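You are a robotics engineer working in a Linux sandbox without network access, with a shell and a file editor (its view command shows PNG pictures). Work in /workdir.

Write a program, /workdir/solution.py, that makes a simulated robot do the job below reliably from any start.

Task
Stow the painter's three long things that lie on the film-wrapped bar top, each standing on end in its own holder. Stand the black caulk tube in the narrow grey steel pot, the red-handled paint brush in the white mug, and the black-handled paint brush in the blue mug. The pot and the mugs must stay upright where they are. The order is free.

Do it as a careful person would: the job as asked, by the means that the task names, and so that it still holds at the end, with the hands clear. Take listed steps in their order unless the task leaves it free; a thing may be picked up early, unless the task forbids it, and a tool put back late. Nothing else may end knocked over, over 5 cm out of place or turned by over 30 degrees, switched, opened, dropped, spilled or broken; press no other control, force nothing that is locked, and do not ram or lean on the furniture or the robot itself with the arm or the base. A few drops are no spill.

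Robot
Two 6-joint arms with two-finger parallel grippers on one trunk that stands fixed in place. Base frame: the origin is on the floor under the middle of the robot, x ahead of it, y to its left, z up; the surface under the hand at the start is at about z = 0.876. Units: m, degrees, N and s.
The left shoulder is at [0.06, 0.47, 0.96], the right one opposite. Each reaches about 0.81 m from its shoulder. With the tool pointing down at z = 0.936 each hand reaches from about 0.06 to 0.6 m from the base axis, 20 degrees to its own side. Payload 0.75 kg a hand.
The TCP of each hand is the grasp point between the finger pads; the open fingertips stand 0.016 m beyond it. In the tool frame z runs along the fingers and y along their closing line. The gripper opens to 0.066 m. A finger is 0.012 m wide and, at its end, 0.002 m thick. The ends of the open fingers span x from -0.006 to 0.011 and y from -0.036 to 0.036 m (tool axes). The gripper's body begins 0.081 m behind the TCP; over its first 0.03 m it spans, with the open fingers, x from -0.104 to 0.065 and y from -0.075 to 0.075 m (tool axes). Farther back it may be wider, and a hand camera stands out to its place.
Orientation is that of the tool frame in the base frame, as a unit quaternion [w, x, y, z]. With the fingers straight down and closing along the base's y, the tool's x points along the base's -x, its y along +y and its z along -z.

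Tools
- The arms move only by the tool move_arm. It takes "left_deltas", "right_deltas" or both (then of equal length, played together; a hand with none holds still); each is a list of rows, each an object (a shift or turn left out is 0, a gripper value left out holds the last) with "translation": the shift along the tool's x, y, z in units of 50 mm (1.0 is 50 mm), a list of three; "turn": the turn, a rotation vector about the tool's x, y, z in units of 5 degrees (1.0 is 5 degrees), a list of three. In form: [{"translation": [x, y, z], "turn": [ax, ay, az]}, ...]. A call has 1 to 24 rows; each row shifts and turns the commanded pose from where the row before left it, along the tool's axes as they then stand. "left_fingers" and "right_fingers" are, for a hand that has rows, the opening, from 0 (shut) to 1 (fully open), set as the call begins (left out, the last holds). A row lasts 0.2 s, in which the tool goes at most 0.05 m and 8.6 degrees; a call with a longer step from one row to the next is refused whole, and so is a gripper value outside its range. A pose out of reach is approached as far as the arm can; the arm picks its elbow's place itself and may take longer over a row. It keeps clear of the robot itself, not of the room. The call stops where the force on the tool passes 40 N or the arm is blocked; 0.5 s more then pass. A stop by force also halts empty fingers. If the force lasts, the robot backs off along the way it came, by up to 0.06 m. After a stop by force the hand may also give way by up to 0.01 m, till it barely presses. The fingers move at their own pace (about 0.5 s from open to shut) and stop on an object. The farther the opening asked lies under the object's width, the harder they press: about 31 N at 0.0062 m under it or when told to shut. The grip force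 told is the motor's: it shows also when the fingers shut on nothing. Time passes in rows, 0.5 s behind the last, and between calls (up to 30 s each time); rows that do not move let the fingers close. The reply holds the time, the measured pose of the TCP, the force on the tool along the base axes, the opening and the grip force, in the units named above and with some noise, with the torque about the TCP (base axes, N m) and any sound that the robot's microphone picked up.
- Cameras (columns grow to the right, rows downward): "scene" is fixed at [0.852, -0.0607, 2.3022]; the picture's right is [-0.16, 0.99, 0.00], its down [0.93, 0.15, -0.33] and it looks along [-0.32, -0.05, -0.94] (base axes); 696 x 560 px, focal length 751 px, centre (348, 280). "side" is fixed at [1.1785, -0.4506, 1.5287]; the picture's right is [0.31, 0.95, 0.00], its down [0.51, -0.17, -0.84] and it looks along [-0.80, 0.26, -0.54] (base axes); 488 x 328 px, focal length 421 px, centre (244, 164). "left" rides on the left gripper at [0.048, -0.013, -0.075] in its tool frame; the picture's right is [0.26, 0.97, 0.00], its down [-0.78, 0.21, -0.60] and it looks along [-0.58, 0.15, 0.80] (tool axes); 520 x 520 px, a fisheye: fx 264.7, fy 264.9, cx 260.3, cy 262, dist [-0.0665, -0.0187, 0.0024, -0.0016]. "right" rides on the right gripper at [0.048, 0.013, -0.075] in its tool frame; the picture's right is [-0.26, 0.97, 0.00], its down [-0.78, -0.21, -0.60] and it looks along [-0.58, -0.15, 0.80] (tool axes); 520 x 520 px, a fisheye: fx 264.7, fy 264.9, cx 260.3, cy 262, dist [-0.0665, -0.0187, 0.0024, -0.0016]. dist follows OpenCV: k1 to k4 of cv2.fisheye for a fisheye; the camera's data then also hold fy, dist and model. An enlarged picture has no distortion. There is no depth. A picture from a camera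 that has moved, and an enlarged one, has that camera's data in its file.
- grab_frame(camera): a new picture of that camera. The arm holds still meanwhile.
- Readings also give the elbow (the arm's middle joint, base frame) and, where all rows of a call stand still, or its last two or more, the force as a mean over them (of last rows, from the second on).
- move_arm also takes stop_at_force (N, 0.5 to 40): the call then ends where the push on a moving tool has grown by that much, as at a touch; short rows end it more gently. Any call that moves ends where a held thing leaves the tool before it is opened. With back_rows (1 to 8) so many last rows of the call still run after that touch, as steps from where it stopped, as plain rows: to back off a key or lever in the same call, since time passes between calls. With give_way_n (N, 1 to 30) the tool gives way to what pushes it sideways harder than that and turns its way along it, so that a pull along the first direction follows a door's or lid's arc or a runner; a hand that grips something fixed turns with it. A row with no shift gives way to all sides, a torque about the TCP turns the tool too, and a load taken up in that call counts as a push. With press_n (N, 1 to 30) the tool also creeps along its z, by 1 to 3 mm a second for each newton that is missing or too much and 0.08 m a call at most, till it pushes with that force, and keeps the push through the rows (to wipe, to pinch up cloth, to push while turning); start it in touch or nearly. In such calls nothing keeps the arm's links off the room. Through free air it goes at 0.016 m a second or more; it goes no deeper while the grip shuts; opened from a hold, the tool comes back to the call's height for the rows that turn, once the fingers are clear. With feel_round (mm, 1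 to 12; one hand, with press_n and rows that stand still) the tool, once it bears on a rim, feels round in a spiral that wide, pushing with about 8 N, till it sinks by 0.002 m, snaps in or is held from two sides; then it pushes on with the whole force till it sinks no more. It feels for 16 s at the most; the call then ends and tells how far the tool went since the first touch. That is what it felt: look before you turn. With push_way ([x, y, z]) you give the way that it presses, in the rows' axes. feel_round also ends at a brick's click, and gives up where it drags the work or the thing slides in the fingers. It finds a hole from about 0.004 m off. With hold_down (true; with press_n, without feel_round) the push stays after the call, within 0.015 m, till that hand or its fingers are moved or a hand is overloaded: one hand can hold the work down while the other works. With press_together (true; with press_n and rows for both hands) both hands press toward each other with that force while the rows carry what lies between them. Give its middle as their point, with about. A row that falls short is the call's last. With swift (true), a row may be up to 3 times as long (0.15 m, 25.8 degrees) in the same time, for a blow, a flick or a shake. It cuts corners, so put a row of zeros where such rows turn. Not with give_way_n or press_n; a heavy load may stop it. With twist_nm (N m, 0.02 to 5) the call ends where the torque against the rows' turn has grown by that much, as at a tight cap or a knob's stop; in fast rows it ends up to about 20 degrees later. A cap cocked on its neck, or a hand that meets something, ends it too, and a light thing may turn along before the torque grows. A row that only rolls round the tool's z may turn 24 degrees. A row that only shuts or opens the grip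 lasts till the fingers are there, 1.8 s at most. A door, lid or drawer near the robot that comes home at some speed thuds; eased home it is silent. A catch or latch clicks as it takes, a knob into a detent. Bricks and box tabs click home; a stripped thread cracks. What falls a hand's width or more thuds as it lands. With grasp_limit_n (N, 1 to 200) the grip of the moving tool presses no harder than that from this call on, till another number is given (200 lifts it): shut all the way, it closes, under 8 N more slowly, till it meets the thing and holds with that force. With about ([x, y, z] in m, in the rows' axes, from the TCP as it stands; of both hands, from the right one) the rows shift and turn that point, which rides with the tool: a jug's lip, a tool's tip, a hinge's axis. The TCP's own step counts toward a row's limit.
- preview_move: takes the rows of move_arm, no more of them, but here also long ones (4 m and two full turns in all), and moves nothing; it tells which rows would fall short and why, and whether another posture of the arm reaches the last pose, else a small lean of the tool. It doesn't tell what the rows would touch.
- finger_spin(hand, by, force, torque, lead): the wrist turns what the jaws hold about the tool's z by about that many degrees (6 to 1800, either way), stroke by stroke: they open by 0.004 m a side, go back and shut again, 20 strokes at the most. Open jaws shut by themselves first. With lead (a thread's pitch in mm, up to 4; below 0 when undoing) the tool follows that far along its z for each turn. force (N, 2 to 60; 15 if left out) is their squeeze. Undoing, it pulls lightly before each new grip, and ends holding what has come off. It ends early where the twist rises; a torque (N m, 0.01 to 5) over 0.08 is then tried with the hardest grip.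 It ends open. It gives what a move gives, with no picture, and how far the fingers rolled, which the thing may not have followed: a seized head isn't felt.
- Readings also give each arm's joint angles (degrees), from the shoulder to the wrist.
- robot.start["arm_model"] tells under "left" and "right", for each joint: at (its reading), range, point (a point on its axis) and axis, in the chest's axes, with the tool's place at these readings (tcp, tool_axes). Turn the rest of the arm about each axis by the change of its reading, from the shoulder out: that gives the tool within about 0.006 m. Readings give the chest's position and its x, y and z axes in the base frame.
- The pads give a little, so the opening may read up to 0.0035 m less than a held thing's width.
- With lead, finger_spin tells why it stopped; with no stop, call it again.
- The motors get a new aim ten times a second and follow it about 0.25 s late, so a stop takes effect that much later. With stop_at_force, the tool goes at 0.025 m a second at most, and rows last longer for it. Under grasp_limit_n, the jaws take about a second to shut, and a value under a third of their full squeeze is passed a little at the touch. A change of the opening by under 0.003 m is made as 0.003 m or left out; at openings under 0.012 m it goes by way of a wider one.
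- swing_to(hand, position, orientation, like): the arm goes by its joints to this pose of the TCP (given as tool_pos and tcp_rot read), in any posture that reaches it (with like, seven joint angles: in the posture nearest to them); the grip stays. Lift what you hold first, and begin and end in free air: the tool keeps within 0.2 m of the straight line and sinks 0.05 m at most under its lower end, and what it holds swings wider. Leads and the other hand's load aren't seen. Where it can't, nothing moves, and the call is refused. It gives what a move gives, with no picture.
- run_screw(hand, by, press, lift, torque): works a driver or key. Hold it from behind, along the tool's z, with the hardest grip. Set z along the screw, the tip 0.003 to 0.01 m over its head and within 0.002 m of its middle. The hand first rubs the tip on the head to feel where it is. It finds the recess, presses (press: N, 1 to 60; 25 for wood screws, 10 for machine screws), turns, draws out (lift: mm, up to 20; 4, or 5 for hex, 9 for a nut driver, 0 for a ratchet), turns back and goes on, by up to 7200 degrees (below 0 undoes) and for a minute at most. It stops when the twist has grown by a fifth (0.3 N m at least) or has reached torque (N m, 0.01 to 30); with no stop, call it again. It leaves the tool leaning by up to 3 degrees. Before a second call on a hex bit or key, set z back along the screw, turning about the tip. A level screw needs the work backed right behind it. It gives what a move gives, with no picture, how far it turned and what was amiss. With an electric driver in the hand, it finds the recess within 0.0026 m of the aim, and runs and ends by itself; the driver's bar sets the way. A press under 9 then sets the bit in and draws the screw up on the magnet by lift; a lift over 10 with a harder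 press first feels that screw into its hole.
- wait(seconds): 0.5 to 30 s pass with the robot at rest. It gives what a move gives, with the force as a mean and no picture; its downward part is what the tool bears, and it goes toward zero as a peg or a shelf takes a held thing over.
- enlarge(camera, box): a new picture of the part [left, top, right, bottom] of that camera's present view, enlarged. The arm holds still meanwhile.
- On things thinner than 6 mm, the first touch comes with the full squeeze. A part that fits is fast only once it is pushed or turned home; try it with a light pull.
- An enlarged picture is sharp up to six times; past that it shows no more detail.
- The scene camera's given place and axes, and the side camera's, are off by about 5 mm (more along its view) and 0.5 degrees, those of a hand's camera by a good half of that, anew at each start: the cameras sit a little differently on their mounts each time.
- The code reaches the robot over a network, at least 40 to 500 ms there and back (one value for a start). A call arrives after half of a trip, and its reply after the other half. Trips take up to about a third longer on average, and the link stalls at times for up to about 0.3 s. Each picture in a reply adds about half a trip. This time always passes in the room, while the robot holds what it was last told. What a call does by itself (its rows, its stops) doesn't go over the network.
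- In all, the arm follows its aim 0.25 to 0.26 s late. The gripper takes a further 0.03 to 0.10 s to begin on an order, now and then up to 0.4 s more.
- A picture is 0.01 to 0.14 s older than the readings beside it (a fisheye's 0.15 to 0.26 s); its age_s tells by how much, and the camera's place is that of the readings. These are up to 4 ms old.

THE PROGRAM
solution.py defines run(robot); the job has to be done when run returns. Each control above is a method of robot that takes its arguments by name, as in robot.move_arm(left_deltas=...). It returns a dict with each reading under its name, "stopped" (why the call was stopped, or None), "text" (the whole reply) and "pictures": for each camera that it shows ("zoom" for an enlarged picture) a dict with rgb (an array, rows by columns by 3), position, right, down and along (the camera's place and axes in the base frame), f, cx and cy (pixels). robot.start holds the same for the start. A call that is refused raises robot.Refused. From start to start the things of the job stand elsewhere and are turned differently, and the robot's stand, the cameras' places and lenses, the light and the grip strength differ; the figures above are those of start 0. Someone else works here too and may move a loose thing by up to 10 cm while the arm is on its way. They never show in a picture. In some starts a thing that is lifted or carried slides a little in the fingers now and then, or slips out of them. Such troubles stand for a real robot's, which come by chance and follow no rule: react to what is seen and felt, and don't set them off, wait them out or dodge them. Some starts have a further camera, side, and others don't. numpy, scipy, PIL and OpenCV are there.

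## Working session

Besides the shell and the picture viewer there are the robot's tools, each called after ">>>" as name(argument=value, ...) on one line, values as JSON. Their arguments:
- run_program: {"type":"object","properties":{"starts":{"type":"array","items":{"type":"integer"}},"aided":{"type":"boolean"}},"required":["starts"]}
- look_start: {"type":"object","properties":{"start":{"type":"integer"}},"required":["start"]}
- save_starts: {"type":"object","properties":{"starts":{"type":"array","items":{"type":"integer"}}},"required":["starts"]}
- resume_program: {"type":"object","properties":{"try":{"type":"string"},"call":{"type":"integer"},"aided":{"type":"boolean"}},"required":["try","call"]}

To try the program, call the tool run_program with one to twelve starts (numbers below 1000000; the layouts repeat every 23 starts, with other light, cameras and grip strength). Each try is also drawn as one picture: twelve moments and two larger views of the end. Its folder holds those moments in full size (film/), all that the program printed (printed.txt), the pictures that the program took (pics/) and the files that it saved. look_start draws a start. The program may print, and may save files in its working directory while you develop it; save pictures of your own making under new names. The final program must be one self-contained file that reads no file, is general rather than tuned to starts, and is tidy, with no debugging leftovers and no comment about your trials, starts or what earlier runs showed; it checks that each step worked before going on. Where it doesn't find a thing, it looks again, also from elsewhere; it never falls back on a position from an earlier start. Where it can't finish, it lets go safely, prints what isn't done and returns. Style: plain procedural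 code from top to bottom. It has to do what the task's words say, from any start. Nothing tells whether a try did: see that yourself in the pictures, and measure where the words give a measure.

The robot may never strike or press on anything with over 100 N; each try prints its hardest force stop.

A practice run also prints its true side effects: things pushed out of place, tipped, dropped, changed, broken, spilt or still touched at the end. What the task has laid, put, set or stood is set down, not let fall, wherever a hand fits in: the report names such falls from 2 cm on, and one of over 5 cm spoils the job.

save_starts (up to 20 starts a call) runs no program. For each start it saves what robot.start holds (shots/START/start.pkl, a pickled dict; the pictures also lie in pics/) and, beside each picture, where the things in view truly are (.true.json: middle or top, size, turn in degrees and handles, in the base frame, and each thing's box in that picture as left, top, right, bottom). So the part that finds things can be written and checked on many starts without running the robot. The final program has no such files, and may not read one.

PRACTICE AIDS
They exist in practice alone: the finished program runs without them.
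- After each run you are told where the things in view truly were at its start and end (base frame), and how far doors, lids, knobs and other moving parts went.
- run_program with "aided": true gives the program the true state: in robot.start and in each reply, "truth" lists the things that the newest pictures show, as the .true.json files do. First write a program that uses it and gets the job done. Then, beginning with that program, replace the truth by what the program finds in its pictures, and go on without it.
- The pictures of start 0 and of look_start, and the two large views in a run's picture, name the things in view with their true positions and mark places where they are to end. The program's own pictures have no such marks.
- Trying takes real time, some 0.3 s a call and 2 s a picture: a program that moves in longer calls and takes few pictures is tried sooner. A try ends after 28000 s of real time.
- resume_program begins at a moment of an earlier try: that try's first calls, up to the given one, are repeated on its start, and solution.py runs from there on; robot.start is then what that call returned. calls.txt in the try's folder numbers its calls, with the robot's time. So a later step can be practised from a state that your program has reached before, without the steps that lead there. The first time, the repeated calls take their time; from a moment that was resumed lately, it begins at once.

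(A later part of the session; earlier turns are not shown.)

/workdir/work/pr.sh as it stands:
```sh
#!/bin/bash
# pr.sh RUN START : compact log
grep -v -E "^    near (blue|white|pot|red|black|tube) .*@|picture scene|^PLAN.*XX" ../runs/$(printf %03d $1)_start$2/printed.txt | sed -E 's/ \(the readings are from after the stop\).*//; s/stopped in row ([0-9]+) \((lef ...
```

>>> run_program(starts=[105,106,107,108,109,110,111,112], aided=true)

```text
start 105: the program ran to its end; ended at 411 s after 231 calls; force stops 0; side effects: none; picture: runs/020_start105/film.png
truly, at the start (base frame, m): latex caulk tube middle [0.49, -0.241, 0.903], turned 90.0 degrees; stick pot top [0.543, -0.335, 0.88], turned 0.0 degrees; sash brush middle [0.442, 0.15, 0.895], turned 180.0 degrees; mug top [0.49, 0.307, 0.883], turned 0.0 degrees; paint brush middle [0.439, 0.07, 0.895], turned -180.0 degrees; mug top [0.6, 0.06, 0.892], turned 0.0 degrees; mug middle [0.508, 0.307, 0.923], turned 0.0 degrees; mug middle [0.617, 0.06, 0.933], turned 0.0 degrees; stirrer pot middle [0.543, -0.335, 0.926], turned 0.0 degrees
truly, at the end (base frame, m): latex caulk tube middle [0.544, -0.336, 1.02], turned -61.0 degrees; stick pot top [0.543, -0.335, 0.88], turned 0.0 degrees; sash brush middle [0.514, 0.328, 0.983], turned 42.0 degrees; mug top [0.49, 0.307, 0.883], turned 0.0 degrees; paint brush middle [0.627, 0.051, 0.992], turned -16.0 degrees; mug top [0.6, 0.06, 0.892], turned 0.0 degrees; mug middle [0.508, 0.307, 0.923], turned 0.0 degrees
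e
    bar tube 0.40 [751.,332.,903.] ax[0.368,0.925,0.098]
    bar black 0.38 [696.,190.,892.] ax[-0.999,0.052,0.013]
    bar red 0.89 [373.,198.,891.] ax[-0.986,0.083,-0.144]
PLAN red cost 0.30 left tilt 15
  #179 picture scene
  #180 picture left
    near red 0.86 [373.,199.,886.] ax[-0.99,0.061,-0.131]
  #183 picture left
    near red 0.78 [373.,199.,886.] ax[-0.989,0.063,-0.131]
  #185 picture left
    near red 0.72 [373.,198.,888.] ax[-0.994,0.061,-0.092]
    offset [1.,3.7,0.]
    CREEP short 2.2 Fz 18 z 894.0
    EASE z 894.0 Fz 4
  #193 t341 left rows 4 {'left_fingers': 0} pos [369.,198.6,894.] F [-2.,-1.,7.] w 0.0370  
  #196 picture scene
  #199 picture left
    held red True 0.85/0.85 tcp in thing [6.3,1.8,151.4] tilt 6.6 side 0.1 foot [449.2,303.5,1036.] ax [0.323,0.088,0.942]
Setback: the red-handled brush moved in the fingers.
  #200 picture scene
  #202 picture left
    held red True 0.83/0.83 tcp in thing [6.1,1.2,151.8] tilt 6.1 side 0.2 foot [480.3,304.2,1028.3] ax [0.142,0.136,0.98]
  #203 picture scene
  #204 picture left
    near white 0.88 [493.,308.,982.] ax[0.004,0.022,1.]
    near white 0.67 [492.,308.,980.] ax[0.006,0.02,1.]
    CREEP short 0.3 Fz 6 z 1150.5
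  #208 picture left
    in_place (0.129, 0.2) True n 19 median 0.86 mm
    SIGHT 0.69 holder [493.,308.,980.] ax[0.004,0.017,1.] moved [0.2,-0.2,-0.7] foot in holder [-6.3,-6.2,116.] ax [0.148,0.13,0.98]
    CREEP short -1.4 Fz 6 z 1098.3
  #214 picture left
    in_place (0.129, 0.2) True n 19 median 0.37 mm
    SIGHT 0.65 holder [493.,308.,979.] ax[0.001,0.016,1.] moved [-0.1,-0.4,-0.6] foot in holder [-6.1,-4.7,64.1] ax [0.145,0.125,0.982]
    CREEP short 15.0 Fz 16 z 1041.8
    EASE z 1041.7 Fz 3
  #226 t395 left rows 4 {'left_fingers': 1} pos [507.,319.6,1041.7] F [-0.,0.,0.] w 0.0659  
  #229 picture left
    near white 0.59 [489.,310.,980.] ax[-0.037,-0.002,0.999]
    STAND red thing 0.79 foot [-14.2,-14.2,4.7] lean 31
  #231 picture scene
    bar tube 0.38 [755.,330.,903.] ax[0.372,0.923,0.099]
    bar black 0.38 [695.,190.,892.] ax[-0.998,0.053,0.013]
    bar red 0.25 [500.,373.,892.] ax[0.425,0.904,-0.049]
Done: the caulk tube in the steel pot.
Done: the black-handled brush in the blue mug.
Done: the red-handled brush in the white mug.
END latex caulk tube [0.544, -0.336, 1.02] tilt 0 [0.88, 1.16]
END sash brush [0.514, 0.328, 0.983] tilt 60 [0.883, 1.083]
END paint brush [0.627, 0.051, 0.992] tilt 61 [0.891, 1.093]
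END mug [0.508, 0.307, 0.923] tilt 0 [0.876, 0.971]

start 106: the program ran to its end; ended at 296 s after 214 calls; force stops 0; side effects: none; picture: runs/020_start106/film.png
truly, at the start (base frame, m): latex caulk tube middle [0.49, -0.191, 0.903], turned 90.0 degrees; stick pot top [0.543, -0.285, 0.88], turned 0.0 degrees; sash brush middle [0.442, 0.2, 0.895], turned 180.0 degrees; mug top [0.49, 0.357, 0.883], turned 0.0 degrees; paint brush middle [0.439, 0.12, 0.895], turned -180.0 degrees; mug top [0.6, 0.11, 0.892], turned 0.0 degrees; mug middle [0.508, 0.357, 0.923], turned 0.0 degrees; mug middle [0.617, 0.11, 0.933], turned 0.0 degrees
truly, at the end (base frame, m): latex caulk tube middle [0.544, -0.289, 1.02], turned -51.0 degrees; stick pot top [0.543, -0.286, 0.88], turned 0.0 degrees; sash brush middle [0.515, 0.376, 0.983], turned 38.0 degrees; mug top [0.49, 0.357, 0.883], turned 0.0 degrees; paint brush middle [0.628, 0.109, 0.992], turned -3.0 degrees; mug top [0.6, 0.11, 0.892], turned 0.0 degrees; mug middle [0.508, 0.357, 0.923], turned 0.0 degrees
Fz 5
  #151 t200 left rows 4 {'left_fingers': 1} pos [603.6,112.1,1032.3] F [-4.,2.,3.] w 0.0660  
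  #154 picture left
    near blue 0.71 [592.,111.,977.] ax[-0.035,0.06,0.998]
    STAND black thing 0.68 foot [-25.7,2.,11.9] lean 34
  #157 picture scene
    bar tube 0.21 [716.,95.,903.] ax[-0.053,0.979,0.199]
    bar black 0.37 [720.,284.,892.] ax[-0.614,0.789,-0.005]
PLAN red cost 0.31 left tilt 15
  #160 picture scene
  #161 picture left
    near red 0.77 [400.,194.,895.] ax[-0.999,-0.044,-0.008]
  #164 picture left
    near red 0.61 [401.,196.,893.] ax[-0.999,-0.043,-0.023]
  #166 picture left
    near red 0.40 [401.,197.,893.] ax[-0.999,-0.042,-0.027]
    offset [1.,1.9,0.]
    CREEP short 6.9 Fz 20 z 903.9
    EASE z 904.1 Fz 6
  #175 t240 left rows 4 {'left_fingers': 0} pos [397.,196.,903.4] F [-5.,5.,1.] w 0.0375  
  #178 picture scene
  #182 picture left
    held red True 0.80/0.80 tcp in thing [6.8,2.3,150.5] tilt 13.1 side -1.3 foot [473.4,344.1,1027.3] ax [0.158,0.158,0.975]
  #183 picture scene
  #184 picture left
    near white 0.82 [492.,348.,983.] ax[0.019,0.058,0.998]
    near white 0.76 [491.,347.,980.] ax[-0.031,0.043,0.999]
    CREEP short -3.2 Fz 4 z 1146.1
  #189 picture left
    in_place (0.129, 0.2) True n 19 median 0.20 mm
    SIGHT 0.77 holder [489.,348.,978.] ax[-0.03,0.045,0.999] moved [-0.6,0.1,-2.3] foot in holder [-4.3,-5.9,113.8] ax [0.146,0.122,0.982]
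    CREEP short -0.9 Fz 0 z 1096.4
  #195 picture left
    in_place (0.129, 0.2) True n 19 median 0.29 mm
    SIGHT 0.71 holder [487.,351.,977.] ax[-0.028,0.047,0.998] moved [-0.5,0.1,-1.9] foot in holder [-5.4,-6.,65.7] ax [0.144,0.118,0.983]
    CREEP short 10.6 Fz 19 z 1033.4
    EASE z 1034.2 Fz 2
  #210 t282 left rows 4 {'left_fingers': 1} pos [493.8,362.2,1030.2] F [-1.,3.,-0.] w 0.0660  
  #212 picture left
    near white 0.63 [484.,353.,975.] ax[-0.04,0.03,0.999]
    STAND red thing 0.86 foot [-19.7,-15.8,6.5] lean 33
  #214 picture scene
    bar tube 0.21 [717.,94.,903.] ax[-0.053,0.979,0.197]
    bar black 0.37 [720.,283.,892.] ax[-0.616,0.788,-0.005]
    bar red 0.48 [540.,453.,892.] ax[0.574,0.818,0.034]
Done: the caulk tube in the steel pot.
Done: the black-handled brush in the blue mug.
Done: the red-handled brush in the white mug.
END latex caulk tube [0.544, -0.289, 1.02] tilt 0 [0.88, 1.16]
END sash brush [0.515, 0.376, 0.983] tilt 60 [0.883, 1.083]
END paint brush [0.628, 0.109, 0.992] tilt 61 [0.891, 1.094]
END mug [0.508, 0.357, 0.923] tilt 0 [0.876, 0.971]

start 107: the program ran to its end; ended at 276 s after 193 calls; force stops 0; side effects: none; picture: runs/020_start107/film.png
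truly, at the start (base frame, m): latex caulk tube middle [0.49, -0.241, 0.903], turned 90.0 degrees; stick pot top [0.603, -0.453, 0.88], turned 46.0 degrees; sash brush middle [0.441, 0.15, 0.895], turned -180.0 degrees; mug top [0.49, 0.308, 0.883], turned 0.0 degrees; paint brush middle [0.439, 0.07, 0.895], turned -180.0 degrees; mug top [0.6, 0.06, 0.892], turned 0.0 degrees; mug middle [0.508, 0.308, 0.923], turned 0.0 degrees; mug middle [0.617, 0.06, 0.933], turned 0.0 degrees
truly, at the end (base frame, m): latex caulk tube middle [0.603, -0.454, 1.02], turned -70.0 degrees; stick pot top [0.602, -0.453, 0.88], turned 46.0 degrees; sash brush middle [0.521, 0.313, 0.983], turned 10.0 degrees; mug top [0.49, 0.307, 0.883], turned 0.0 degrees; paint brush middle [0.628, 0.057, 0.992], turned -6.0 degrees; mug top [0.6, 0.06, 0.892], turned 0.0 degrees; mug middle [0.508, 0.307, 0.923], turned 0.0 degrees
1
    EASE z 1043.4 Fz 4
  #131 t176 left rows 4 {'left_fingers': 1} pos [601.7,66.,1039.4] F [-5.,5.,2.] w 0.0660  
  #134 picture left
    near blue 0.74 [595.,65.,979.] ax[-0.024,0.056,0.998]
    STAND black thing 0.66 foot [-22.7,-0.3,8.9] lean 33
  #137 picture scene
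    bar tube 0.17 [794.,176.,904.] ax[0.752,-0.659,0.019]
    bar black 0.36 [684.,188.,892.] ax[-0.805,0.593,0.009]
PLAN red cost 0.30 left tilt 15
  #140 picture scene
  #141 picture left
    near red 0.78 [397.,142.,893.] ax[-1.,-0.023,0.]
  #144 picture left
    near red 0.55 [398.,145.,891.] ax[-0.999,-0.023,-0.022]
  #147 picture left
    near red 0.33 [399.,146.,892.] ax[-1.,-0.024,-0.016]
    offset [3.,1.,0.]
    CREEP short 10.8 Fz 18 z 906.0
    EASE z 906.2 Fz 7
  #154 t217 left rows 4 {'left_fingers': 0} pos [395.6,146.2,906.1] F [-2.,3.,4.] w 0.0376  
  #157 picture scene
  #160 picture left
    held red True 0.85/0.85 tcp in thing [12.1,2.,149.3] tilt 13.4 side -0.5 foot [471.2,296.,1028.1] ax [0.204,0.086,0.975]
  #161 picture scene
  #162 picture left
    near white 0.81 [488.,300.,980.] ax[0.02,0.057,0.998]
    near white 0.67 [487.,300.,979.] ax[0.023,0.047,0.999]
    CREEP short -1.7 Fz 7 z 1146.1
  #168 picture left
    in_place (0.129, 0.2) True n 20 median 0.34 mm
    SIGHT 0.65 holder [487.,301.,979.] ax[0.021,0.05,0.999] moved [-0.7,-0.1,-1.1] foot in holder [-7.8,-1.,113.9] ax [0.188,0.035,0.982]
    CREEP short 1.9 Fz 6 z 1099.2
  #173 picture left
    in_place (0.129, 0.2) True n 20 median 0.42 mm
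    SIGHT 0.67 holder [487.,304.,977.] ax[0.018,0.053,0.998] moved [-1.5,0.7,-1.6] foot in holder [-6.,-3.,68.4] ax [0.188,0.039,0.981]
    CREEP short 10.0 Fz 18 z 1033.2
    EASE z 1033.6 Fz 0
  #188 t260 left rows 4 {'left_fingers': 1} pos [496.7,311.3,1031.9] F [2.,-2.,4.] w 0.0660  
  #190 picture left
    near white 0.68 [484.,308.,973.] ax[-0.006,0.049,0.999]
    STAND red thing 0.87 foot [-27.6,-5.1,8.8] lean 34
  #193 picture scene
    bar tube 0.17 [794.,176.,904.] ax[0.753,-0.658,0.018]
    bar black 0.38 [556.,355.,892.] ax[-0.64,0.768,0.006]
    bar red 0.43 [552.,357.,892.] ax[0.846,0.533,0.]
Done: the caulk tube in the steel pot.
Done: the black-handled brush in the blue mug.
Done: the red-handled brush in the white mug.
END latex caulk tube [0.603, -0.454, 1.02] tilt 0 [0.88, 1.16]
END sash brush [0.521, 0.313, 0.983] tilt 60 [0.883, 1.083]
END paint brush [0.628, 0.057, 0.992] tilt 61 [0.891, 1.094]
END mug [0.508, 0.307, 0.923] tilt 0 [0.876, 0.971]

start 108: the program ran to its end; ended at 452 s after 318 calls; force stops 0; side effects: none; picture: runs/020_start108/film.png
truly, at the start (base frame, m): latex caulk tube middle [0.54, -0.241, 0.903], turned 90.0 degrees; stick pot top [0.622, -0.392, 0.88], turned 92.0 degrees; sash brush middle [0.377, 0.275, 0.886], turned -48.0 degrees; mug top [0.54, 0.307, 0.883], turned 0.0 degrees; paint brush middle [0.489, 0.07, 0.895], turned -180.0 degrees; mug top [0.65, 0.06, 0.892], turned 0.0 degrees; mug middle [0.558, 0.307, 0.923], turned 0.0 degrees; mug middle [0.667, 0.06, 0.933], turned 0.0 degrees
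truly, at the end (base frame, m): latex caulk tube middle [0.624, -0.392, 1.02], turned -73.0 degrees; stick pot top [0.622, -0.392, 0.88], turned 92.0 degrees; sash brush middle [0.567, 0.323, 0.983], turned 31.0 degrees; mug top [0.54, 0.307, 0.883], turned 0.0 degrees; paint brush middle [0.674, 0.045, 0.993], turned -28.0 degrees; mug top [0.65, 0.06, 0.892], turned 0.0 degrees
538.,-160.,907.] ax[-0.095,-0.994,-0.059]
    offset [5.9,4.2,0.]
    CREEP short -3.8 Fz 6 z 904.1
    EASE z 904.1 Fz 6
  #258 t379 right rows 4 {'right_fingers': 0} pos [537.4,-161.,903.6] F [0.,-2.,6.] w 0.0443  
  #261 picture scene
  #263 picture right
    ring 0.65    foot 0.82    held tube True 0.37/0.36 tcp in thing [-3.3,-2.6,118.3] tilt 10.6 side -0.3 foot [545.5,-390.9,1028.2] ax [0.034,-0.096,0.995]
  #265 picture scene
  #266 picture right
    near pot 0.75 [625.,-392.,982.] ax[-0.013,-0.011,1.]
    near pot 0.84 [625.,-392.,981.] ax[-0.01,-0.009,1.]
    CREEP short -1.1 Fz 3 z 1127.9
  #275 picture right
    in_place (0.09799999999999999, 0.2) True n 14 median 0.26 mm
    SIGHT 0.68 holder [624.,-390.,979.] ax[-0.013,-0.012,1.] moved [-0.9,1.7,-1.2] foot in holder [1.9,-1.4,130.9] ax [0.001,0.008,1.]
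    in_place (-0.001, 0.011) True n 15 median 0.45 mm
    CREEP short -1.3 Fz -2 z 1107.6
  #280 picture right
    in_place (0.09799999999999999, 0.2) True n 14 median 0.41 mm
    SIGHT 0.67 holder [623.,-390.,979.] ax[-0.013,-0.013,1.] moved [-0.4,0.4,0.] foot in holder [0.3,-0.5,110.7] ax [0.007,-0.,1.]
    in_place (-0.001, 0.011) True n 16 median 0.50 mm
    CREEP short 1.9 Fz -0 z 1083.9
  #291 picture right
    in_place (0.09799999999999999, 0.2) False n 13 median 0.85 mm
    SIGHT 0.59 holder [621.,-390.,980.] ax[-0.011,-0.01,1.] moved [-1.4,1.,0.9] foot in holder [1.3,-0.8,86.] ax [-0.003,-0.005,1.]
    CREEP short -2.1 Fz 2 z 1044.9
  #298 picture right
    in_place (0.09799999999999999, 0.2) True n 14 median 0.46 mm
    SIGHT 0.53 holder [622.,-391.,978.] ax[-0.013,-0.008,1.] moved [-0.1,0.6,-0.7] foot in holder [-0.4,-0.9,48.6] ax [0.003,-0.005,1.]
    CREEP short 18.0 Fz 17 z 1003.3
    EASE z 1003.3 Fz 5
  #312 t439 right rows 4 {'right_fingers': 1} pos [625.7,-391.4,1003.5] F [-1.,-1.,0.] w 0.0660  
  #315 picture right
    near pot 0.43 [612.,-384.,984.] ax[-0.083,0.051,0.995]
    STAND tube thing 0.57 foot [1.,1.6,1.8] lean 4
  #318 picture scene
    bar black 0.48 [747.,46.,892.] ax[0.937,-0.293,-0.193]
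    bar red 0.50 [621.,366.,892.] ax[0.837,0.546,-0.024]
    bar tube 0.28 [420.,-615.,903.] ax[-0.006,-0.997,0.072]
Done: the caulk tube in the steel pot.
Done: the black-handled brush in the blue mug.
Done: the red-handled brush in the white mug.
END latex caulk tube [0.624, -0.392, 1.02] tilt 0 [0.88, 1.16]
END sash brush [0.567, 0.323, 0.983] tilt 59 [0.883, 1.083]
END paint brush [0.674, 0.045, 0.993] tilt 61 [0.891, 1.094]

start 109: the program ran to its end; ended at 328 s after 191 calls; force stops 0; side effects: none; picture: runs/020_start109/film.png
truly, at the start (base frame, m): latex caulk tube middle [0.49, -0.241, 0.903], turned 90.0 degrees; stick pot top [0.543, -0.335, 0.88], turned 0.0 degrees; sash brush middle [0.442, 0.15, 0.895], turned 180.0 degrees; paint brush middle [0.439, 0.07, 0.895], turned -180.0 degrees; mug top [0.6, 0.06, 0.892], turned 0.0 degrees; mug middle [0.508, 0.307, 0.923], turned 0.0 degrees; mug middle [0.617, 0.06, 0.933], turned 0.0 degrees; stirrer pot middle [0.543, -0.335, 0.926], turned 0.0 degrees
truly, at the end (base frame, m): latex caulk tube middle [0.543, -0.335, 1.02], turned -61.0 degrees; stick pot top [0.544, -0.335, 0.88], turned 0.0 degrees; sash brush middle [0.521, 0.313, 0.983], turned 11.0 degrees; mug top [0.49, 0.307, 0.883], turned 0.0 degrees; paint brush middle [0.628, 0.055, 0.992], turned -10.0 degrees; mug top [0.6, 0.06, 0.892], turned 0.0 degrees; mug middle [0.508, 0.307, 0.923], turned 0.0 degrees
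eft
    near red 0.11 [412.,159.,885.] ax[-0.977,0.215,0.001]
Setback: the red-handled brush is not where it was.
  #137 picture scene
    bar tube 0.35 [382.,-542.,903.] ax[-1.,-0.015,-0.014]
    bar black 0.36 [692.,185.,892.] ax[-0.801,0.599,-0.018]
    near red 0.36 [437.,132.,892.] ax[-0.999,-0.047,-0.019]
    bar red 0.91 [455.,133.,892.] ax[-0.996,-0.074,0.042]
PLAN red cost 0.34 left tilt 15
  #140 picture scene
  #141 picture left
    near red 0.66 [463.,138.,887.] ax[-0.997,-0.073,-0.034]
  #143 picture left
    near red 0.53 [462.,135.,888.] ax[-0.998,-0.064,0.005]
  #145 picture left
    near red 0.40 [461.,134.,889.] ax[-0.998,-0.062,0.]
    offset [3.9,-0.3,0.]
    CREEP short 11.9 Fz 20 z 904.0
    EASE z 904.1 Fz 5
  #153 t261 left rows 4 {'left_fingers': 0} pos [457.7,132.9,903.6] F [-2.,2.,5.] w 0.0374  
  #156 picture scene
  #159 picture left
    held red True 0.87/0.87 tcp in thing [11.8,1.6,149.7] tilt 12.3 side -0.1 foot [476.4,310.1,1034.] ax [0.214,0.08,0.974]
  #160 picture scene
  #161 picture left
    near white 0.81 [497.,318.,979.] ax[0.007,0.059,0.998]
    near white 0.68 [496.,317.,975.] ax[-0.001,-0.046,0.999]
    CREEP short -2.9 Fz 6 z 1141.2
  #168 picture left
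    in_place (0.129, 0.2) True n 18 median 0.44 mm
    SIGHT 0.61 holder [498.,314.,977.] ax[-0.003,-0.045,0.999] moved [1.7,-0.3,0.8] foot in holder [-9.8,0.6,110.4] ax [0.191,0.031,0.981]
    CREEP short -0.2 Fz 6 z 1095.7
  #173 picture left
    in_place (0.129, 0.2) True n 19 median 0.33 mm
    SIGHT 0.60 holder [498.,312.,976.] ax[-0.004,-0.045,0.999] moved [0.6,0.2,-0.3] foot in holder [-9.,-2.1,65.1] ax [0.187,0.041,0.981]
    CREEP short 13.7 Fz 12 z 1036.7
    EASE z 1036.4 Fz 0
  #186 t312 left rows 4 {'left_fingers': 1} pos [506.5,307.3,1035.5] F [0.,2.,2.] w 0.0661  
  #188 picture left
    near white 0.68 [498.,312.,983.] ax[-0.045,-0.029,0.999]
    STAND red thing 0.75 foot [-9.5,-0.3,1.4] lean 23
  #191 picture scene
    bar tube 0.34 [384.,-542.,903.] ax[-1.,-0.013,-0.009]
    bar black 0.38 [566.,375.,892.] ax[-0.629,0.777,-0.006]
    bar red 0.41 [559.,383.,892.] ax[0.773,0.634,-0.02]
Done: the caulk tube in the steel pot.
Done: the black-handled brush in the blue mug.
Done: the red-handled brush in the white mug.
END latex caulk tube [0.543, -0.335, 1.02] tilt 0 [0.88, 1.16]
END sash brush [0.521, 0.313, 0.983] tilt 60 [0.883, 1.083]
END paint brush [0.628, 0.055, 0.992] tilt 61 [0.891, 1.094]
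END mug [0.508, 0.307, 0.923] tilt 0 [0.876, 0.971]

start 110: the program ran to its end; ended at 404 s after 233 calls; force stops 0; side effects: none; picture: runs/020_start110/film.png
truly, at the start (base frame, m): latex caulk tube middle [0.49, -0.141, 0.903], turned 90.0 degrees; stick pot top [0.643, -0.295, 0.88], turned 134.0 degrees; sash brush middle [0.441, 0.25, 0.895], turned -180.0 degrees; mug top [0.49, 0.408, 0.883], turned 0.0 degrees; paint brush middle [0.439, 0.17, 0.895], turned -180.0 degrees; mug top [0.6, 0.16, 0.892], turned 0.0 degrees; mug middle [0.617, 0.16, 0.933], turned 0.0 degrees; mug middle [0.508, 0.408, 0.923], turned 0.0 degrees
truly, at the end (base frame, m): latex caulk tube middle [0.644, -0.293, 1.02], turned -35.0 degrees; stick pot top [0.642, -0.294, 0.88], turned 135.0 degrees; sash brush middle [0.516, 0.425, 0.983], turned 34.0 degrees; mug top [0.49, 0.407, 0.883], turned 0.0 degrees; paint brush middle [0.628, 0.155, 0.992], turned -9.0 degrees; mug top [0.6, 0.16, 0.892], turned 0.0 degrees
009,0.077,0.997]
    STAND black thing 0.63 foot [-23.9,1.8,6.4] lean 33
  #176 picture scene
    bar tube 0.20 [520.,475.,903.] ax[0.498,0.864,0.071]
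    bar black 0.17 [694.,334.,892.] ax[0.999,0.038,-0.016]
PLAN red cost 0.32 left tilt 15
  #179 picture scene
  #180 picture left
    near red 0.78 [397.,244.,888.] ax[-0.997,-0.061,0.041]
  #183 picture left
    near red 0.49 [401.,251.,885.] ax[-0.998,-0.067,0.011]
  #186 picture left
    near red 0.36 [402.,252.,888.] ax[-0.997,-0.072,0.019]
    offset [-0.8,9.2,0.]
    CREEP short 12.6 Fz 24 z 904.0
    EASE z 904.3 Fz 5
  #193 t331 left rows 4 {'left_fingers': 0} pos [398.4,251.7,903.4] F [-6.,4.,3.] w 0.0372  
  #196 picture scene
  #200 picture left
    held red True 0.88/0.88 tcp in thing [11.4,1.4,149.8] tilt 2.6 side 0.8 foot [458.6,383.1,1033.1] ax [0.312,0.245,0.918]
Setback: the red-handled brush moved in the fingers.
  #201 picture scene
  #203 picture left
    held red True 0.87/0.87 tcp in thing [11.3,1.2,150.7] tilt 2.2 side 1.0 foot [486.5,397.5,1028.4] ax [0.144,0.134,0.98]
  #204 picture scene
  #205 picture left
    near white 0.87 [489.,402.,967.] ax[-0.017,0.074,0.997]
    near white 0.76 [489.,402.,966.] ax[-0.009,0.071,0.997]
    CREEP short -1.8 Fz 1 z 1133.8
  #209 picture left
    in_place (0.129, 0.2) True n 19 median 0.44 mm
    SIGHT 0.80 holder [489.,407.,966.] ax[-0.012,0.074,0.997] moved [0.5,2.1,-1.4] foot in holder [-7.6,-6.6,113.1] ax [0.151,0.121,0.981]
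    CREEP short -1.0 Fz 5 z 1084.7
  #215 picture left
    in_place (0.129, 0.2) True n 19 median 0.94 mm
    SIGHT 0.78 holder [489.,412.,966.] ax[-0.017,0.073,0.997] moved [0.3,2.,-0.5] foot in holder [-6.3,-6.8,64.3] ax [0.149,0.122,0.981]
    CREEP short 18.2 Fz 18 z 1031.0
    EASE z 1030.9 Fz 1
  #228 t388 left rows 4 {'left_fingers': 1} pos [493.6,428.5,1027.9] F [2.,-1.,1.] w 0.0661  
  #230 picture left
    near white 0.64 [481.,421.,962.] ax[-0.017,0.052,0.998]
    STAND red thing 0.83 foot [-17.7,-13.5,6.3] lean 33
  #233 picture scene
    bar tube 0.20 [726.,434.,903.] ax[0.009,1.,-0.022]
    bar black 0.24 [541.,413.,892.] ax[0.863,0.504,-0.]
    bar red 0.19 [519.,436.,892.] ax[0.777,0.629,0.01]
Done: the caulk tube in the steel pot.
Done: the black-handled brush in the blue mug.
Done: the red-handled brush in the white mug.
END latex caulk tube [0.644, -0.293, 1.02] tilt 0 [0.88, 1.16]
END sash brush [0.516, 0.425, 0.983] tilt 59 [0.883, 1.083]
END paint brush [0.628, 0.155, 0.992] tilt 61 [0.891, 1.094]

start 111: the program ran to its end; ended at 348 s after 201 calls; force stops 0; side effects: none; picture: runs/020_start111/film.png
truly, at the start (base frame, m): latex caulk tube middle [0.49, -0.141, 0.903], turned 90.0 degrees; stick pot top [0.583, -0.356, 0.88], turned -96.0 degrees; sash brush middle [0.334, 0.37, 0.887], turned -41.0 degrees; mug top [0.49, 0.407, 0.883], turned 0.0 degrees; paint brush middle [0.455, 0.129, 0.895], turned -81.0 degrees; mug top [0.6, 0.16, 0.892], turned 0.0 degrees; mug middle [0.508, 0.407, 0.923], turned 0.0 degrees; stirrer pot middle [0.583, -0.356, 0.926], turned -96.0 degrees; mug middle [0.617, 0.16, 0.933], turned 0.0 degrees
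truly, at the end (base frame, m): latex caulk tube middle [0.585, -0.355, 1.02], turned -48.0 degrees; stick pot top [0.583, -0.356, 0.88], turned -96.0 degrees; sash brush middle [0.517, 0.424, 0.983], turned 34.0 degrees; mug top [0.49, 0.407, 0.883], turned 0.0 degrees; paint brush middle [0.628, 0.16, 0.992], turned -1.0 degrees; mug top [0.6, 0.16, 0.892], turned 0.0 degrees
]
    CREEP short 14.4 Fz 13 z 1038.0
    EASE z 1037.5 Fz 4
  #139 t225 left rows 4 {'left_fingers': 1} pos [608.6,185.6,1030.5] F [-3.,2.,4.] w 0.0660  
  #142 picture left
    near blue 0.71 [604.,190.,962.] ax[0.011,0.025,1.]
    STAND black thing 0.69 foot [-20.,-1.8,10.] lean 31
  #145 picture scene
    bar tube 0.30 [254.,559.,903.] ax[-0.004,1.,-0.027]
    bar black 0.38 [691.,146.,892.] ax[0.98,-0.195,-0.038]
PLAN red cost 0.92 left tilt 5
  #148 picture scene
  #149 picture left
    near red 0.79 [354.,334.,886.] ax[0.781,-0.624,0.]
  #152 picture left
    near red 0.78 [356.,340.,884.] ax[0.793,-0.61,-0.007]
  #154 picture left
    near red 0.72 [359.,343.,885.] ax[0.798,-0.602,-0.004]
    offset [-8.6,-4.4,0.]
    CREEP short 6.9 Fz 15 z 895.7
    EASE z 895.8 Fz 7
  #161 t274 left rows 4 {'left_fingers': 0} pos [359.8,342.5,895.1] F [-0.,0.,7.] w 0.0372  
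  #164 picture scene
  #169 picture left
    held red True 0.83/0.83 tcp in thing [9.2,0.8,149.3] tilt 6.9 side 0.5 foot [485.1,404.4,1023.5] ax [0.129,0.087,0.988]
  #170 picture scene
  #171 picture left
    near white 0.69 [477.,415.,969.] ax[-0.071,0.073,0.995]
  #174 picture left
    near white 0.62 [477.,415.,962.] ax[0.045,0.048,0.998]
    CREEP short -2.2 Fz 6 z 1127.0
  #180 picture left
    in_place (0.129, 0.2) True n 18 median 0.40 mm
    SIGHT 0.60 holder [479.,416.,965.] ax[0.046,0.05,0.998] moved [0.9,-0.3,1.3] foot in holder [-6.,-4.7,110.1] ax [0.146,0.124,0.982]
    CREEP short -1.5 Fz 6 z 1080.5
  #185 picture left
    in_place (0.129, 0.2) True n 18 median 0.36 mm
    SIGHT 0.57 holder [481.,421.,965.] ax[0.046,0.049,0.998] moved [0.,2.8,0.] foot in holder [-7.7,-7.5,63.3] ax [0.147,0.12,0.982]
    CREEP short 12.9 Fz 16 z 1022.7
    EASE z 1022.0 Fz 0
  #197 t332 left rows 4 {'left_fingers': 1} pos [494.9,434.5,1019.2] F [-2.,2.,1.] w 0.0660  
  #199 picture left
    near white 0.51 [474.,429.,959.] ax[0.069,0.039,0.997]
    STAND red thing 0.77 foot [-16.4,-11.3,5.2] lean 31
  #201 picture scene
    bar tube 0.20 [716.,439.,903.] ax[-0.001,1.,0.014]
    bar black 0.40 [690.,145.,892.] ax[0.994,-0.1,-0.042]
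    bar red 0.46 [562.,444.,892.] ax[0.868,0.49,-0.081]
Done: the caulk tube in the steel pot.
Done: the black-handled brush in the blue mug.
Done: the red-handled brush in the white mug.
END latex caulk tube [0.585, -0.355, 1.02] tilt 0 [0.88, 1.16]
END sash brush [0.517, 0.424, 0.983] tilt 59 [0.883, 1.083]
END paint brush [0.628, 0.16, 0.992] tilt 61 [0.891, 1.094]

start 112: the program ran to its end; ended at 777 s after 460 calls; force stops 0; side effects: mug tipped; mug was pushed out of place; picture: runs/020_start112/film.png
truly, at the start (base frame, m): latex caulk tube middle [0.49, -0.241, 0.903], turned 90.0 degrees; stick pot top [0.572, -0.333, 0.88], turned -128.0 degrees; sash brush middle [0.472, 0.067, 0.895], turned 86.0 degrees; mug top [0.49, 0.307, 0.883], turned 0.0 degrees; paint brush middle [0.385, -0.031, 0.895], turned -100.0 degrees; mug top [0.6, 0.06, 0.892], turned 0.0 degrees; mug middle [0.508, 0.307, 0.923], turned 0.0 degrees; stirrer pot middle [0.572, -0.333, 0.926], turned -128.0 degrees; mug middle [0.617, 0.06, 0.933], turned 0.0 degrees
truly, at the end (base frame, m): latex caulk tube middle [0.578, -0.336, 1.02], turned -47.0 degrees; stick pot top [0.575, -0.335, 0.88], turned -130.0 degrees; sash brush middle [0.52, 0.317, 0.983], turned 17.0 degrees; mug top [0.49, 0.307, 0.883], turned 0.0 degrees; paint brush middle [0.451, -0.124, 0.894], turned -90.0 degrees; mug top [0.568, 0.053, 0.917], turned -43.0 degrees; mug middle [0.508, 0.307, 0.923], turned 0.0 degrees
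/0.42 tcp in thing [7.6,-0.2,154.4] tilt 5.3 side 0.1 foot [507.9,81.9,1019.5] ax [0.124,0.105,0.987]
  #409 picture scene
    bar blue 0.22 [583.,575.,974.] ax[0.005,0.005,1.]
  #410 picture right
    near blue 0.35 [540.,35.,981.] ax[-0.095,0.151,0.984]
  #413 picture right
    near blue 0.21 [525.,30.,1001.] ax[-0.032,-0.119,0.992]
  #415 picture right
    near blue 0.27 [530.,17.,966.] ax[-0.06,0.052,0.997]
    bar blue 0.22 [530.,15.,973.] ax[-0.003,0.001,1.]
Setback: the blue mug is not where it was.
  #416 picture scene
    bar blue 0.38 [531.,48.,974.] ax[-0.005,0.006,1.]
  #419 picture right
    held black True 0.34/0.34 tcp in thing [7.8,-0.2,154.1] tilt 5.3 side 0.2 foot [518.8,92.4,1020.4] ax [-0.163,-0.093,0.982]
  #420 picture scene
    bar blue 0.22 [583.,575.,974.] ax[0.004,0.005,1.]
  #421 picture right
    near blue 0.38 [533.,32.,974.] ax[0.043,0.16,0.986]
  #424 picture right
    near blue 0.25 [551.,14.,976.] ax[-0.004,-0.043,0.999]
Setback: the blue mug is not seen clearly.
  #426 picture scene
    bar blue 0.43 [531.,48.,974.] ax[0.,0.007,1.]
  #429 picture right
    held black True 0.35/0.35 tcp in thing [7.7,-0.,154.3] tilt 5.3 side 0.2 foot [519.2,91.4,1020.7] ax [-0.167,-0.094,0.981]
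  #430 picture scene
    bar blue 0.22 [583.,575.,974.] ax[0.005,0.005,1.]
  #431 picture right
    near blue 0.41 [529.,29.,979.] ax[-0.057,0.071,0.996]
  #434 picture right
    near blue 0.19 [541.,27.,953.] ax[0.167,0.02,0.986]
Setback: the blue mug is not seen clearly.
    CREEP short 26.9 Fz 19 z 902.9
    EASE z 902.9 Fz 2
  #445 t733 right rows 4 {'right_fingers': 1} pos [451.3,-163.4,902.8] F [3.,2.,2.] w 0.0659  
  #449 picture scene
    bar tube 0.26 [576.,-346.,903.] ax[0.661,-0.748,-0.063]
    bar red 0.51 [580.,347.,892.] ax[0.933,0.36,0.005]
    bar blue 0.41 [541.,21.,975.] ax[0.001,-0.028,1.]
    bar black 0.68 [453.,-156.,891.] ax[0.022,-0.998,-0.067]
  #450 picture side
    bar blue 0.39 [542.,31.,975.] ax[0.011,-0.006,1.]
  #453 picture left
    bar blue 0.21 [548.,20.,975.] ax[-0.005,-0.015,1.]
  #458 picture left
    bar blue 0.55 [513.,87.,974.] ax[0.003,0.001,1.]
Done: the caulk tube in the steel pot.
NOT done: the black-handled brush in the blue mug.
Done: the red-handled brush in the white mug.
END latex caulk tube [0.578, -0.336, 1.02] tilt 0 [0.88, 1.16]
END sash brush [0.52, 0.317, 0.983] tilt 59 [0.883, 1.083]
END paint brush [0.451, -0.124, 0.894] tilt 1 [0.883, 0.904]
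END mug [0.508, 0.307, 0.923] tilt 0 [0.876, 0.971]
```

```bash
cd /workdir/work; ./pr.sh 20 112 | head -150
```

```text
    bar blue 0.87 [602.,68.,977.] ax[-0.033,-0.003,0.999]
    bar white 0.87 [492.,314.,977.] ax[-0.01,-0.011,1.]
    bar pot 0.73 [572.,-322.,975.] ax[0.017,-0.023,1.]
    bar tube 0.68 [491.,-207.,902.] ax[0.002,-0.997,-0.072]
    bar red 0.90 [478.,113.,892.] ax[0.08,0.997,0.019]
    bar black 0.64 [383.,-60.,891.] ax[-0.162,-0.986,0.036]
    broom 0.60 [649.,236.,968.] ax[0.657,-0.143,-0.74]
PLAN tube cost 0.53 right tilt 15
  #6 picture right
    near tube 0.54 [491.,-212.,907.] ax[0.025,-0.995,-0.1]
  #9 picture right
    near tube 0.49 [491.,-215.,903.] ax[0.011,-1.,0.002]
  #11 picture right
    near tube 0.49 [490.,-215.,906.] ax[0.004,-1.,-0.017]
    offset [-0.2,-3.9,0.]
    CREEP short -0.5 Fz 6 z 906.9
    EASE z 906.9 Fz 6
  #16 t31 right rows 4 {'right_fingers': 0} pos [490.7,-215.,906.6] F [1.,0.,7.] w 0.0460  
  #22 picture right
    ring 0.73    foot 0.84    held tube True 0.38/0.33 tcp in thing [-3.5,-0.6,117.8] tilt 9.8 side -0.3 foot [494.9,-332.9,1030.7] ax [0.05,-0.077,0.996]
  #25 picture right
    near pot 0.84 [565.,-329.,969.] ax[0.036,-0.022,0.999]
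    near pot 0.82 [565.,-329.,967.] ax[0.032,-0.017,0.999]
    CREEP short 2.9 Fz 2 z 1117.2
  #34 picture right
    in_place (0.09799999999999999, 0.2) True n 17 median 0.34 mm
    SIGHT 0.72 holder [565.,-331.,967.] ax[0.032,-0.016,0.999] moved [-0.9,-0.8,-1.4] foot in holder [1.3,1.8,132.3] ax [-0.01,-0.009,1.]
    in_place (-0.001, 0.011) True n 16 median 0.44 mm
    CREEP short 0.3 Fz 1 z 1097.2
  #41 picture right
    in_place (0.09799999999999999, 0.2) True n 16 median 0.19 mm
    SIGHT 0.70 holder [566.,-331.,968.] ax[0.032,-0.016,0.999] moved [-0.4,0.1,0.5] foot in holder [0.7,-0.9,111.8] ax [0.001,0.003,1.]
    in_place (-0.001, 0.011) True n 16 median 0.59 mm
    CREEP short -3.5 Fz -3 z 1067.0
  #52 picture right
    in_place (0.09799999999999999, 0.2) False n 20 median 2.09 mm
    SIGHT 0.19 holder [564.,-333.,968.] ax[0.032,-0.017,0.999] moved [-2.3,-1.3,-0.] foot in holder [2.,1.6,81.7] ax [0.002,0.003,1.]
    CREEP short -0.3 Fz -13 z 1125.7
Setback: the caulk tube did not go into the steel pot.
  #63 picture right
    ring 0.83    foot 0.68    held tube True 0.37/0.29 tcp in thing [-4.2,-0.4,118.2] tilt 16.9 side -0.8 foot [511.2,-354.2,1030.1] ax [-0.084,0.103,0.991]
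Setback: the caulk tube moved in the fingers.
  #67 picture right
    ring 0.90    foot 0.75    held tube True 0.34/0.27 tcp in thing [-4.9,-0.3,117.7] tilt 17.3 side -0.3 foot [506.3,-349.3,1026.6] ax [-0.012,-0.009,1.]
  #70 picture right
    near pot 0.70 [573.,-340.,970.] ax[0.086,-0.113,0.99]
  #72 picture right
    near pot 0.71 [572.,-339.,970.] ax[0.094,-0.108,0.99]
    CREEP short -4.8 Fz 2 z 1110.6
  #80 picture right
    in_place (0.09799999999999999, 0.2) True n 17 median 0.38 mm
    SIGHT 0.65 holder [573.,-340.,976.] ax[0.092,-0.108,0.99] moved [0.4,-0.2,-3.] foot in holder [1.8,-1.5,119.7] ax [0.012,0.002,1.]
    in_place (-0.001, 0.011) True n 16 median 0.33 mm
    CREEP short -7.6 Fz -1 z 1095.8
  #84 picture right
    in_place (0.09799999999999999, 0.2) True n 18 median 0.23 mm
    SIGHT 0.65 holder [573.,-340.,975.] ax[0.089,-0.108,0.99] moved [-1.5,1.9,0.1] foot in holder [1.9,-1.7,105.] ax [0.008,0.007,1.]
    in_place (-0.001, 0.011) True n 14 median 0.22 mm
    CREEP short 6.0 Fz -4 z 1082.1
  #94 picture right
    in_place (0.09799999999999999, 0.2) True n 17 median 0.40 mm
    SIGHT 0.54 holder [573.,-339.,976.] ax[0.087,-0.1,0.991] moved [-1.2,2.3,0.4] foot in holder [1.6,-2.6,91.1] ax [0.,-0.013,1.]
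    CREEP short 1.0 Fz 2 z 1042.7
  #102 picture right
    in_place (0.09799999999999999, 0.2) True n 16 median 0.20 mm
    SIGHT 0.55 holder [574.,-340.,975.] ax[0.086,-0.098,0.991] moved [-2.5,3.3,0.6] foot in holder [2.7,-2.6,51.3] ax [-0.002,-0.002,1.]
    CREEP short 12.5 Fz 16 z 993.9
    EASE z 994.1 Fz 2
  #115 t145 right rows 4 {'right_fingers': 1} pos [584.8,-350.1,994.3] F [-2.,-2.,-0.] w 0.0659  
  #118 picture right
    near pot 0.50 [573.,-333.,967.] ax[0.063,-0.025,0.998]
    STAND tube thing 0.72 foot [-0.3,-0.8,4.2] lean 1
    bar tube 0.24 [253.,500.,903.] ax[-0.005,1.,0.015]
PLAN black cost 3.61 right tilt 15
  #124 picture right
    near black 0.63 [378.,-62.,899.] ax[-0.15,-0.988,-0.024]
  #127 picture right
    near black 0.61 [378.,-63.,899.] ax[-0.151,-0.988,-0.023]
  #129 picture right
    near black 0.53 [378.,-63.,900.] ax[-0.153,-0.988,-0.018]
    offset [-1.7,-3.9,0.]
    CREEP short 2.8 Fz 15 z 906.0
    EASE z 906.0 Fz 10
  #137 t181 right rows 4 {'right_fingers': 0} pos [380.1,-66.7,906.5] F [-6.,-7.,3.] w 0.0371  
  #138 t184 right rows 8 {} pos [366.5,-78.2,941.7] F [3.,4.,3.] w 0.0000 stopped in row 8 (right hand): the held thing left the tool; the commanded pose is now the measu
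Setback: the black-handled brush slipped out of the fingers.
  #139 t186 right rows 4 {'right_fingers': 1} pos [366.8,-78.3,941.5] F [3.,4.,3.] w 0.0655  
    bar tube 0.24 [252.,505.,903.] ax[-0.003,1.,0.002]
    bar black 0.69 [371.,-74.,891.] ax[-0.146,-0.989,-0.013]
PLAN black cost 3.55 right tilt 15
  #146 picture right
    near black 0.64 [367.,-72.,900.] ax[-0.141,-0.99,-0.021]
  #149 picture right
    near black 0.61 [368.,-74.,900.] ax[-0.144,-0.99,-0.004]
  #151 picture right
    near black 0.49 [368.,-74.,900.] ax[-0.147,-0.989,-0.005]
    offset [-1.8,-4.2,0.]
    CREEP short 2.2 Fz 10 z 906.2
    EASE z 906.2 Fz 10
  #157 t217 right rows 4 {'right_fingers': 0} pos [370.3,-78.2,906.3] F [3.,3.,9.] w 0.0371  
  #164 picture right
    held black True 0.28/0.28 tcp in thing [7.7,-0.1,179.1] tilt -8.3 side 0.5 foot [575.3,8.6,1001.1] ax [0.091,0.179,0.98]
Setback: the black-handled brush moved in the fingers.
  #167 picture right
    held black False 0.09/0.19 tcp in thing [7.7,-0.1,179.1] tilt -8.3 side 0.5 foot [575.3,8.6,1001.1] ax [0.091,0.179,0.98]
Setback: the black-handled brush is not seen where the fingers should hold it.
  #170 picture right
    held black False 0.05/0.18 tcp in thing [7.7,-0.1,179.1] tilt -8.3 side 0.5 foot [606.8,72.3,1015.4] ax [-0.085,-0.163,0.983]
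Setback: the black-handled brush is not seen where the fingers should hold it.
  #173 picture right
    held black False 0.06/0.19 tcp in thing [7.7,-0.1,179.1] tilt -8.3 side 0.5 foot [606.3,69.7,1023.8] ax [-0.092,-0.165,0.982]
Setback: the black-handled brush is not seen where the fingers should hold it.
  #176 picture right
    held black False 0.05/0.18 tcp in thing [7.7,-0.1,179.1] tilt -8.3 side 0.5 foot [605.9,71.8,1023.1] ax [-0.098,-0.165,0.981]
Setback: the black-handled brush is not seen where the fingers should hold it.
  #179 picture right
    held black False 0.04/0.18 tcp in thing [7.7,-0.1,179.1] tilt -8.3 side 0.5 foot [610.3,69.7,1023.5] ax [-0.095,-0.166,0.982]
Setback: the black-handled brush is not seen where the fingers should hold it.
    CREEP short 27.1 Fz 20 z 903.1
    EASE z 903.2 Fz 2
  #188 t281 right rows 4 {'right_fingers': 1} pos [437.3,-131.6,903.6] F [3.,1.,1.] w 0.0659  
    bar tube 0.23 [252.,506.,903.] ax[-0.003,1.,-0.006]
    bar black 0.74 [437.,-123.,892.] ax[-0.483,0.872,0.075]
PLAN red cost 0.52 left tilt 15
  #195 picture left
    near red 0.84 [480.,108.,892.] ax[0.12,0.992,0.028]
  #197 picture left
    near red 0.84 [478.,106.,890.] ax[0.129,0.991,0.018]
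  #199 picture left
    near red 0.79 [476.,106.,890.] ax[0.135,0.991,0.018]
    offset [-2.,-5.,0.]
    CREEP short 6.0 Fz 17 z 899.7
    EASE z 899.8 Fz 7
  #208 t316 left rows 4 {'left_fingers': 0} pos [478.,108.8,900.] F [1.,0.,8.] w 0.0371  
  #215 picture left
    held red True 0.83/0.83 tcp in thing [9.2,0.5,154.8] tilt 16.5 side 1.3 foot [484.3,314.4,1024.] ax [0.158,0.013,0.987]
  #217 picture left
    near white 0.93 [491.,316.,985.] ax[-0.017,-0.073,0.997]
    near white 0.71 [491.,315.,983.] ax[-0.022,-0.077,0.997]
    CREEP short -1.0 Fz 6 z 1155.4
  #221 picture left
    in_place (0.129, 0.2) True n 18 median 0.17 mm
    SIGHT 0.69 holder [491.,312.,984.] ax[-0.022,-0.077,0.997] moved [0.7,-1.5,-0.8] foot in holder [-10.2,-0.5,113.1] ax [0.193,0.037,0.981]
    CREEP short -0.5 Fz 6 z 1106.9
  #226 picture left
    in_place (0.129, 0.2) True n 18 median 0.21 mm
    SIGHT 0.69 holder [490.,307.,982.] ax[-0.021,-0.075,0.997] moved [-0.2,-1.,-1.6] foot in holder [-8.2,0.3,65.9] ax [0.185,0.037,0.982]
    CREEP short 10.4 Fz 19 z 1043.6
    EASE z 1044.0 Fz 0
  #242 t361 left rows 4 {'left_fingers': 1} pos [497.1,299.4,1042.3] F [3.,-1.,4.] w 0.0659  
```

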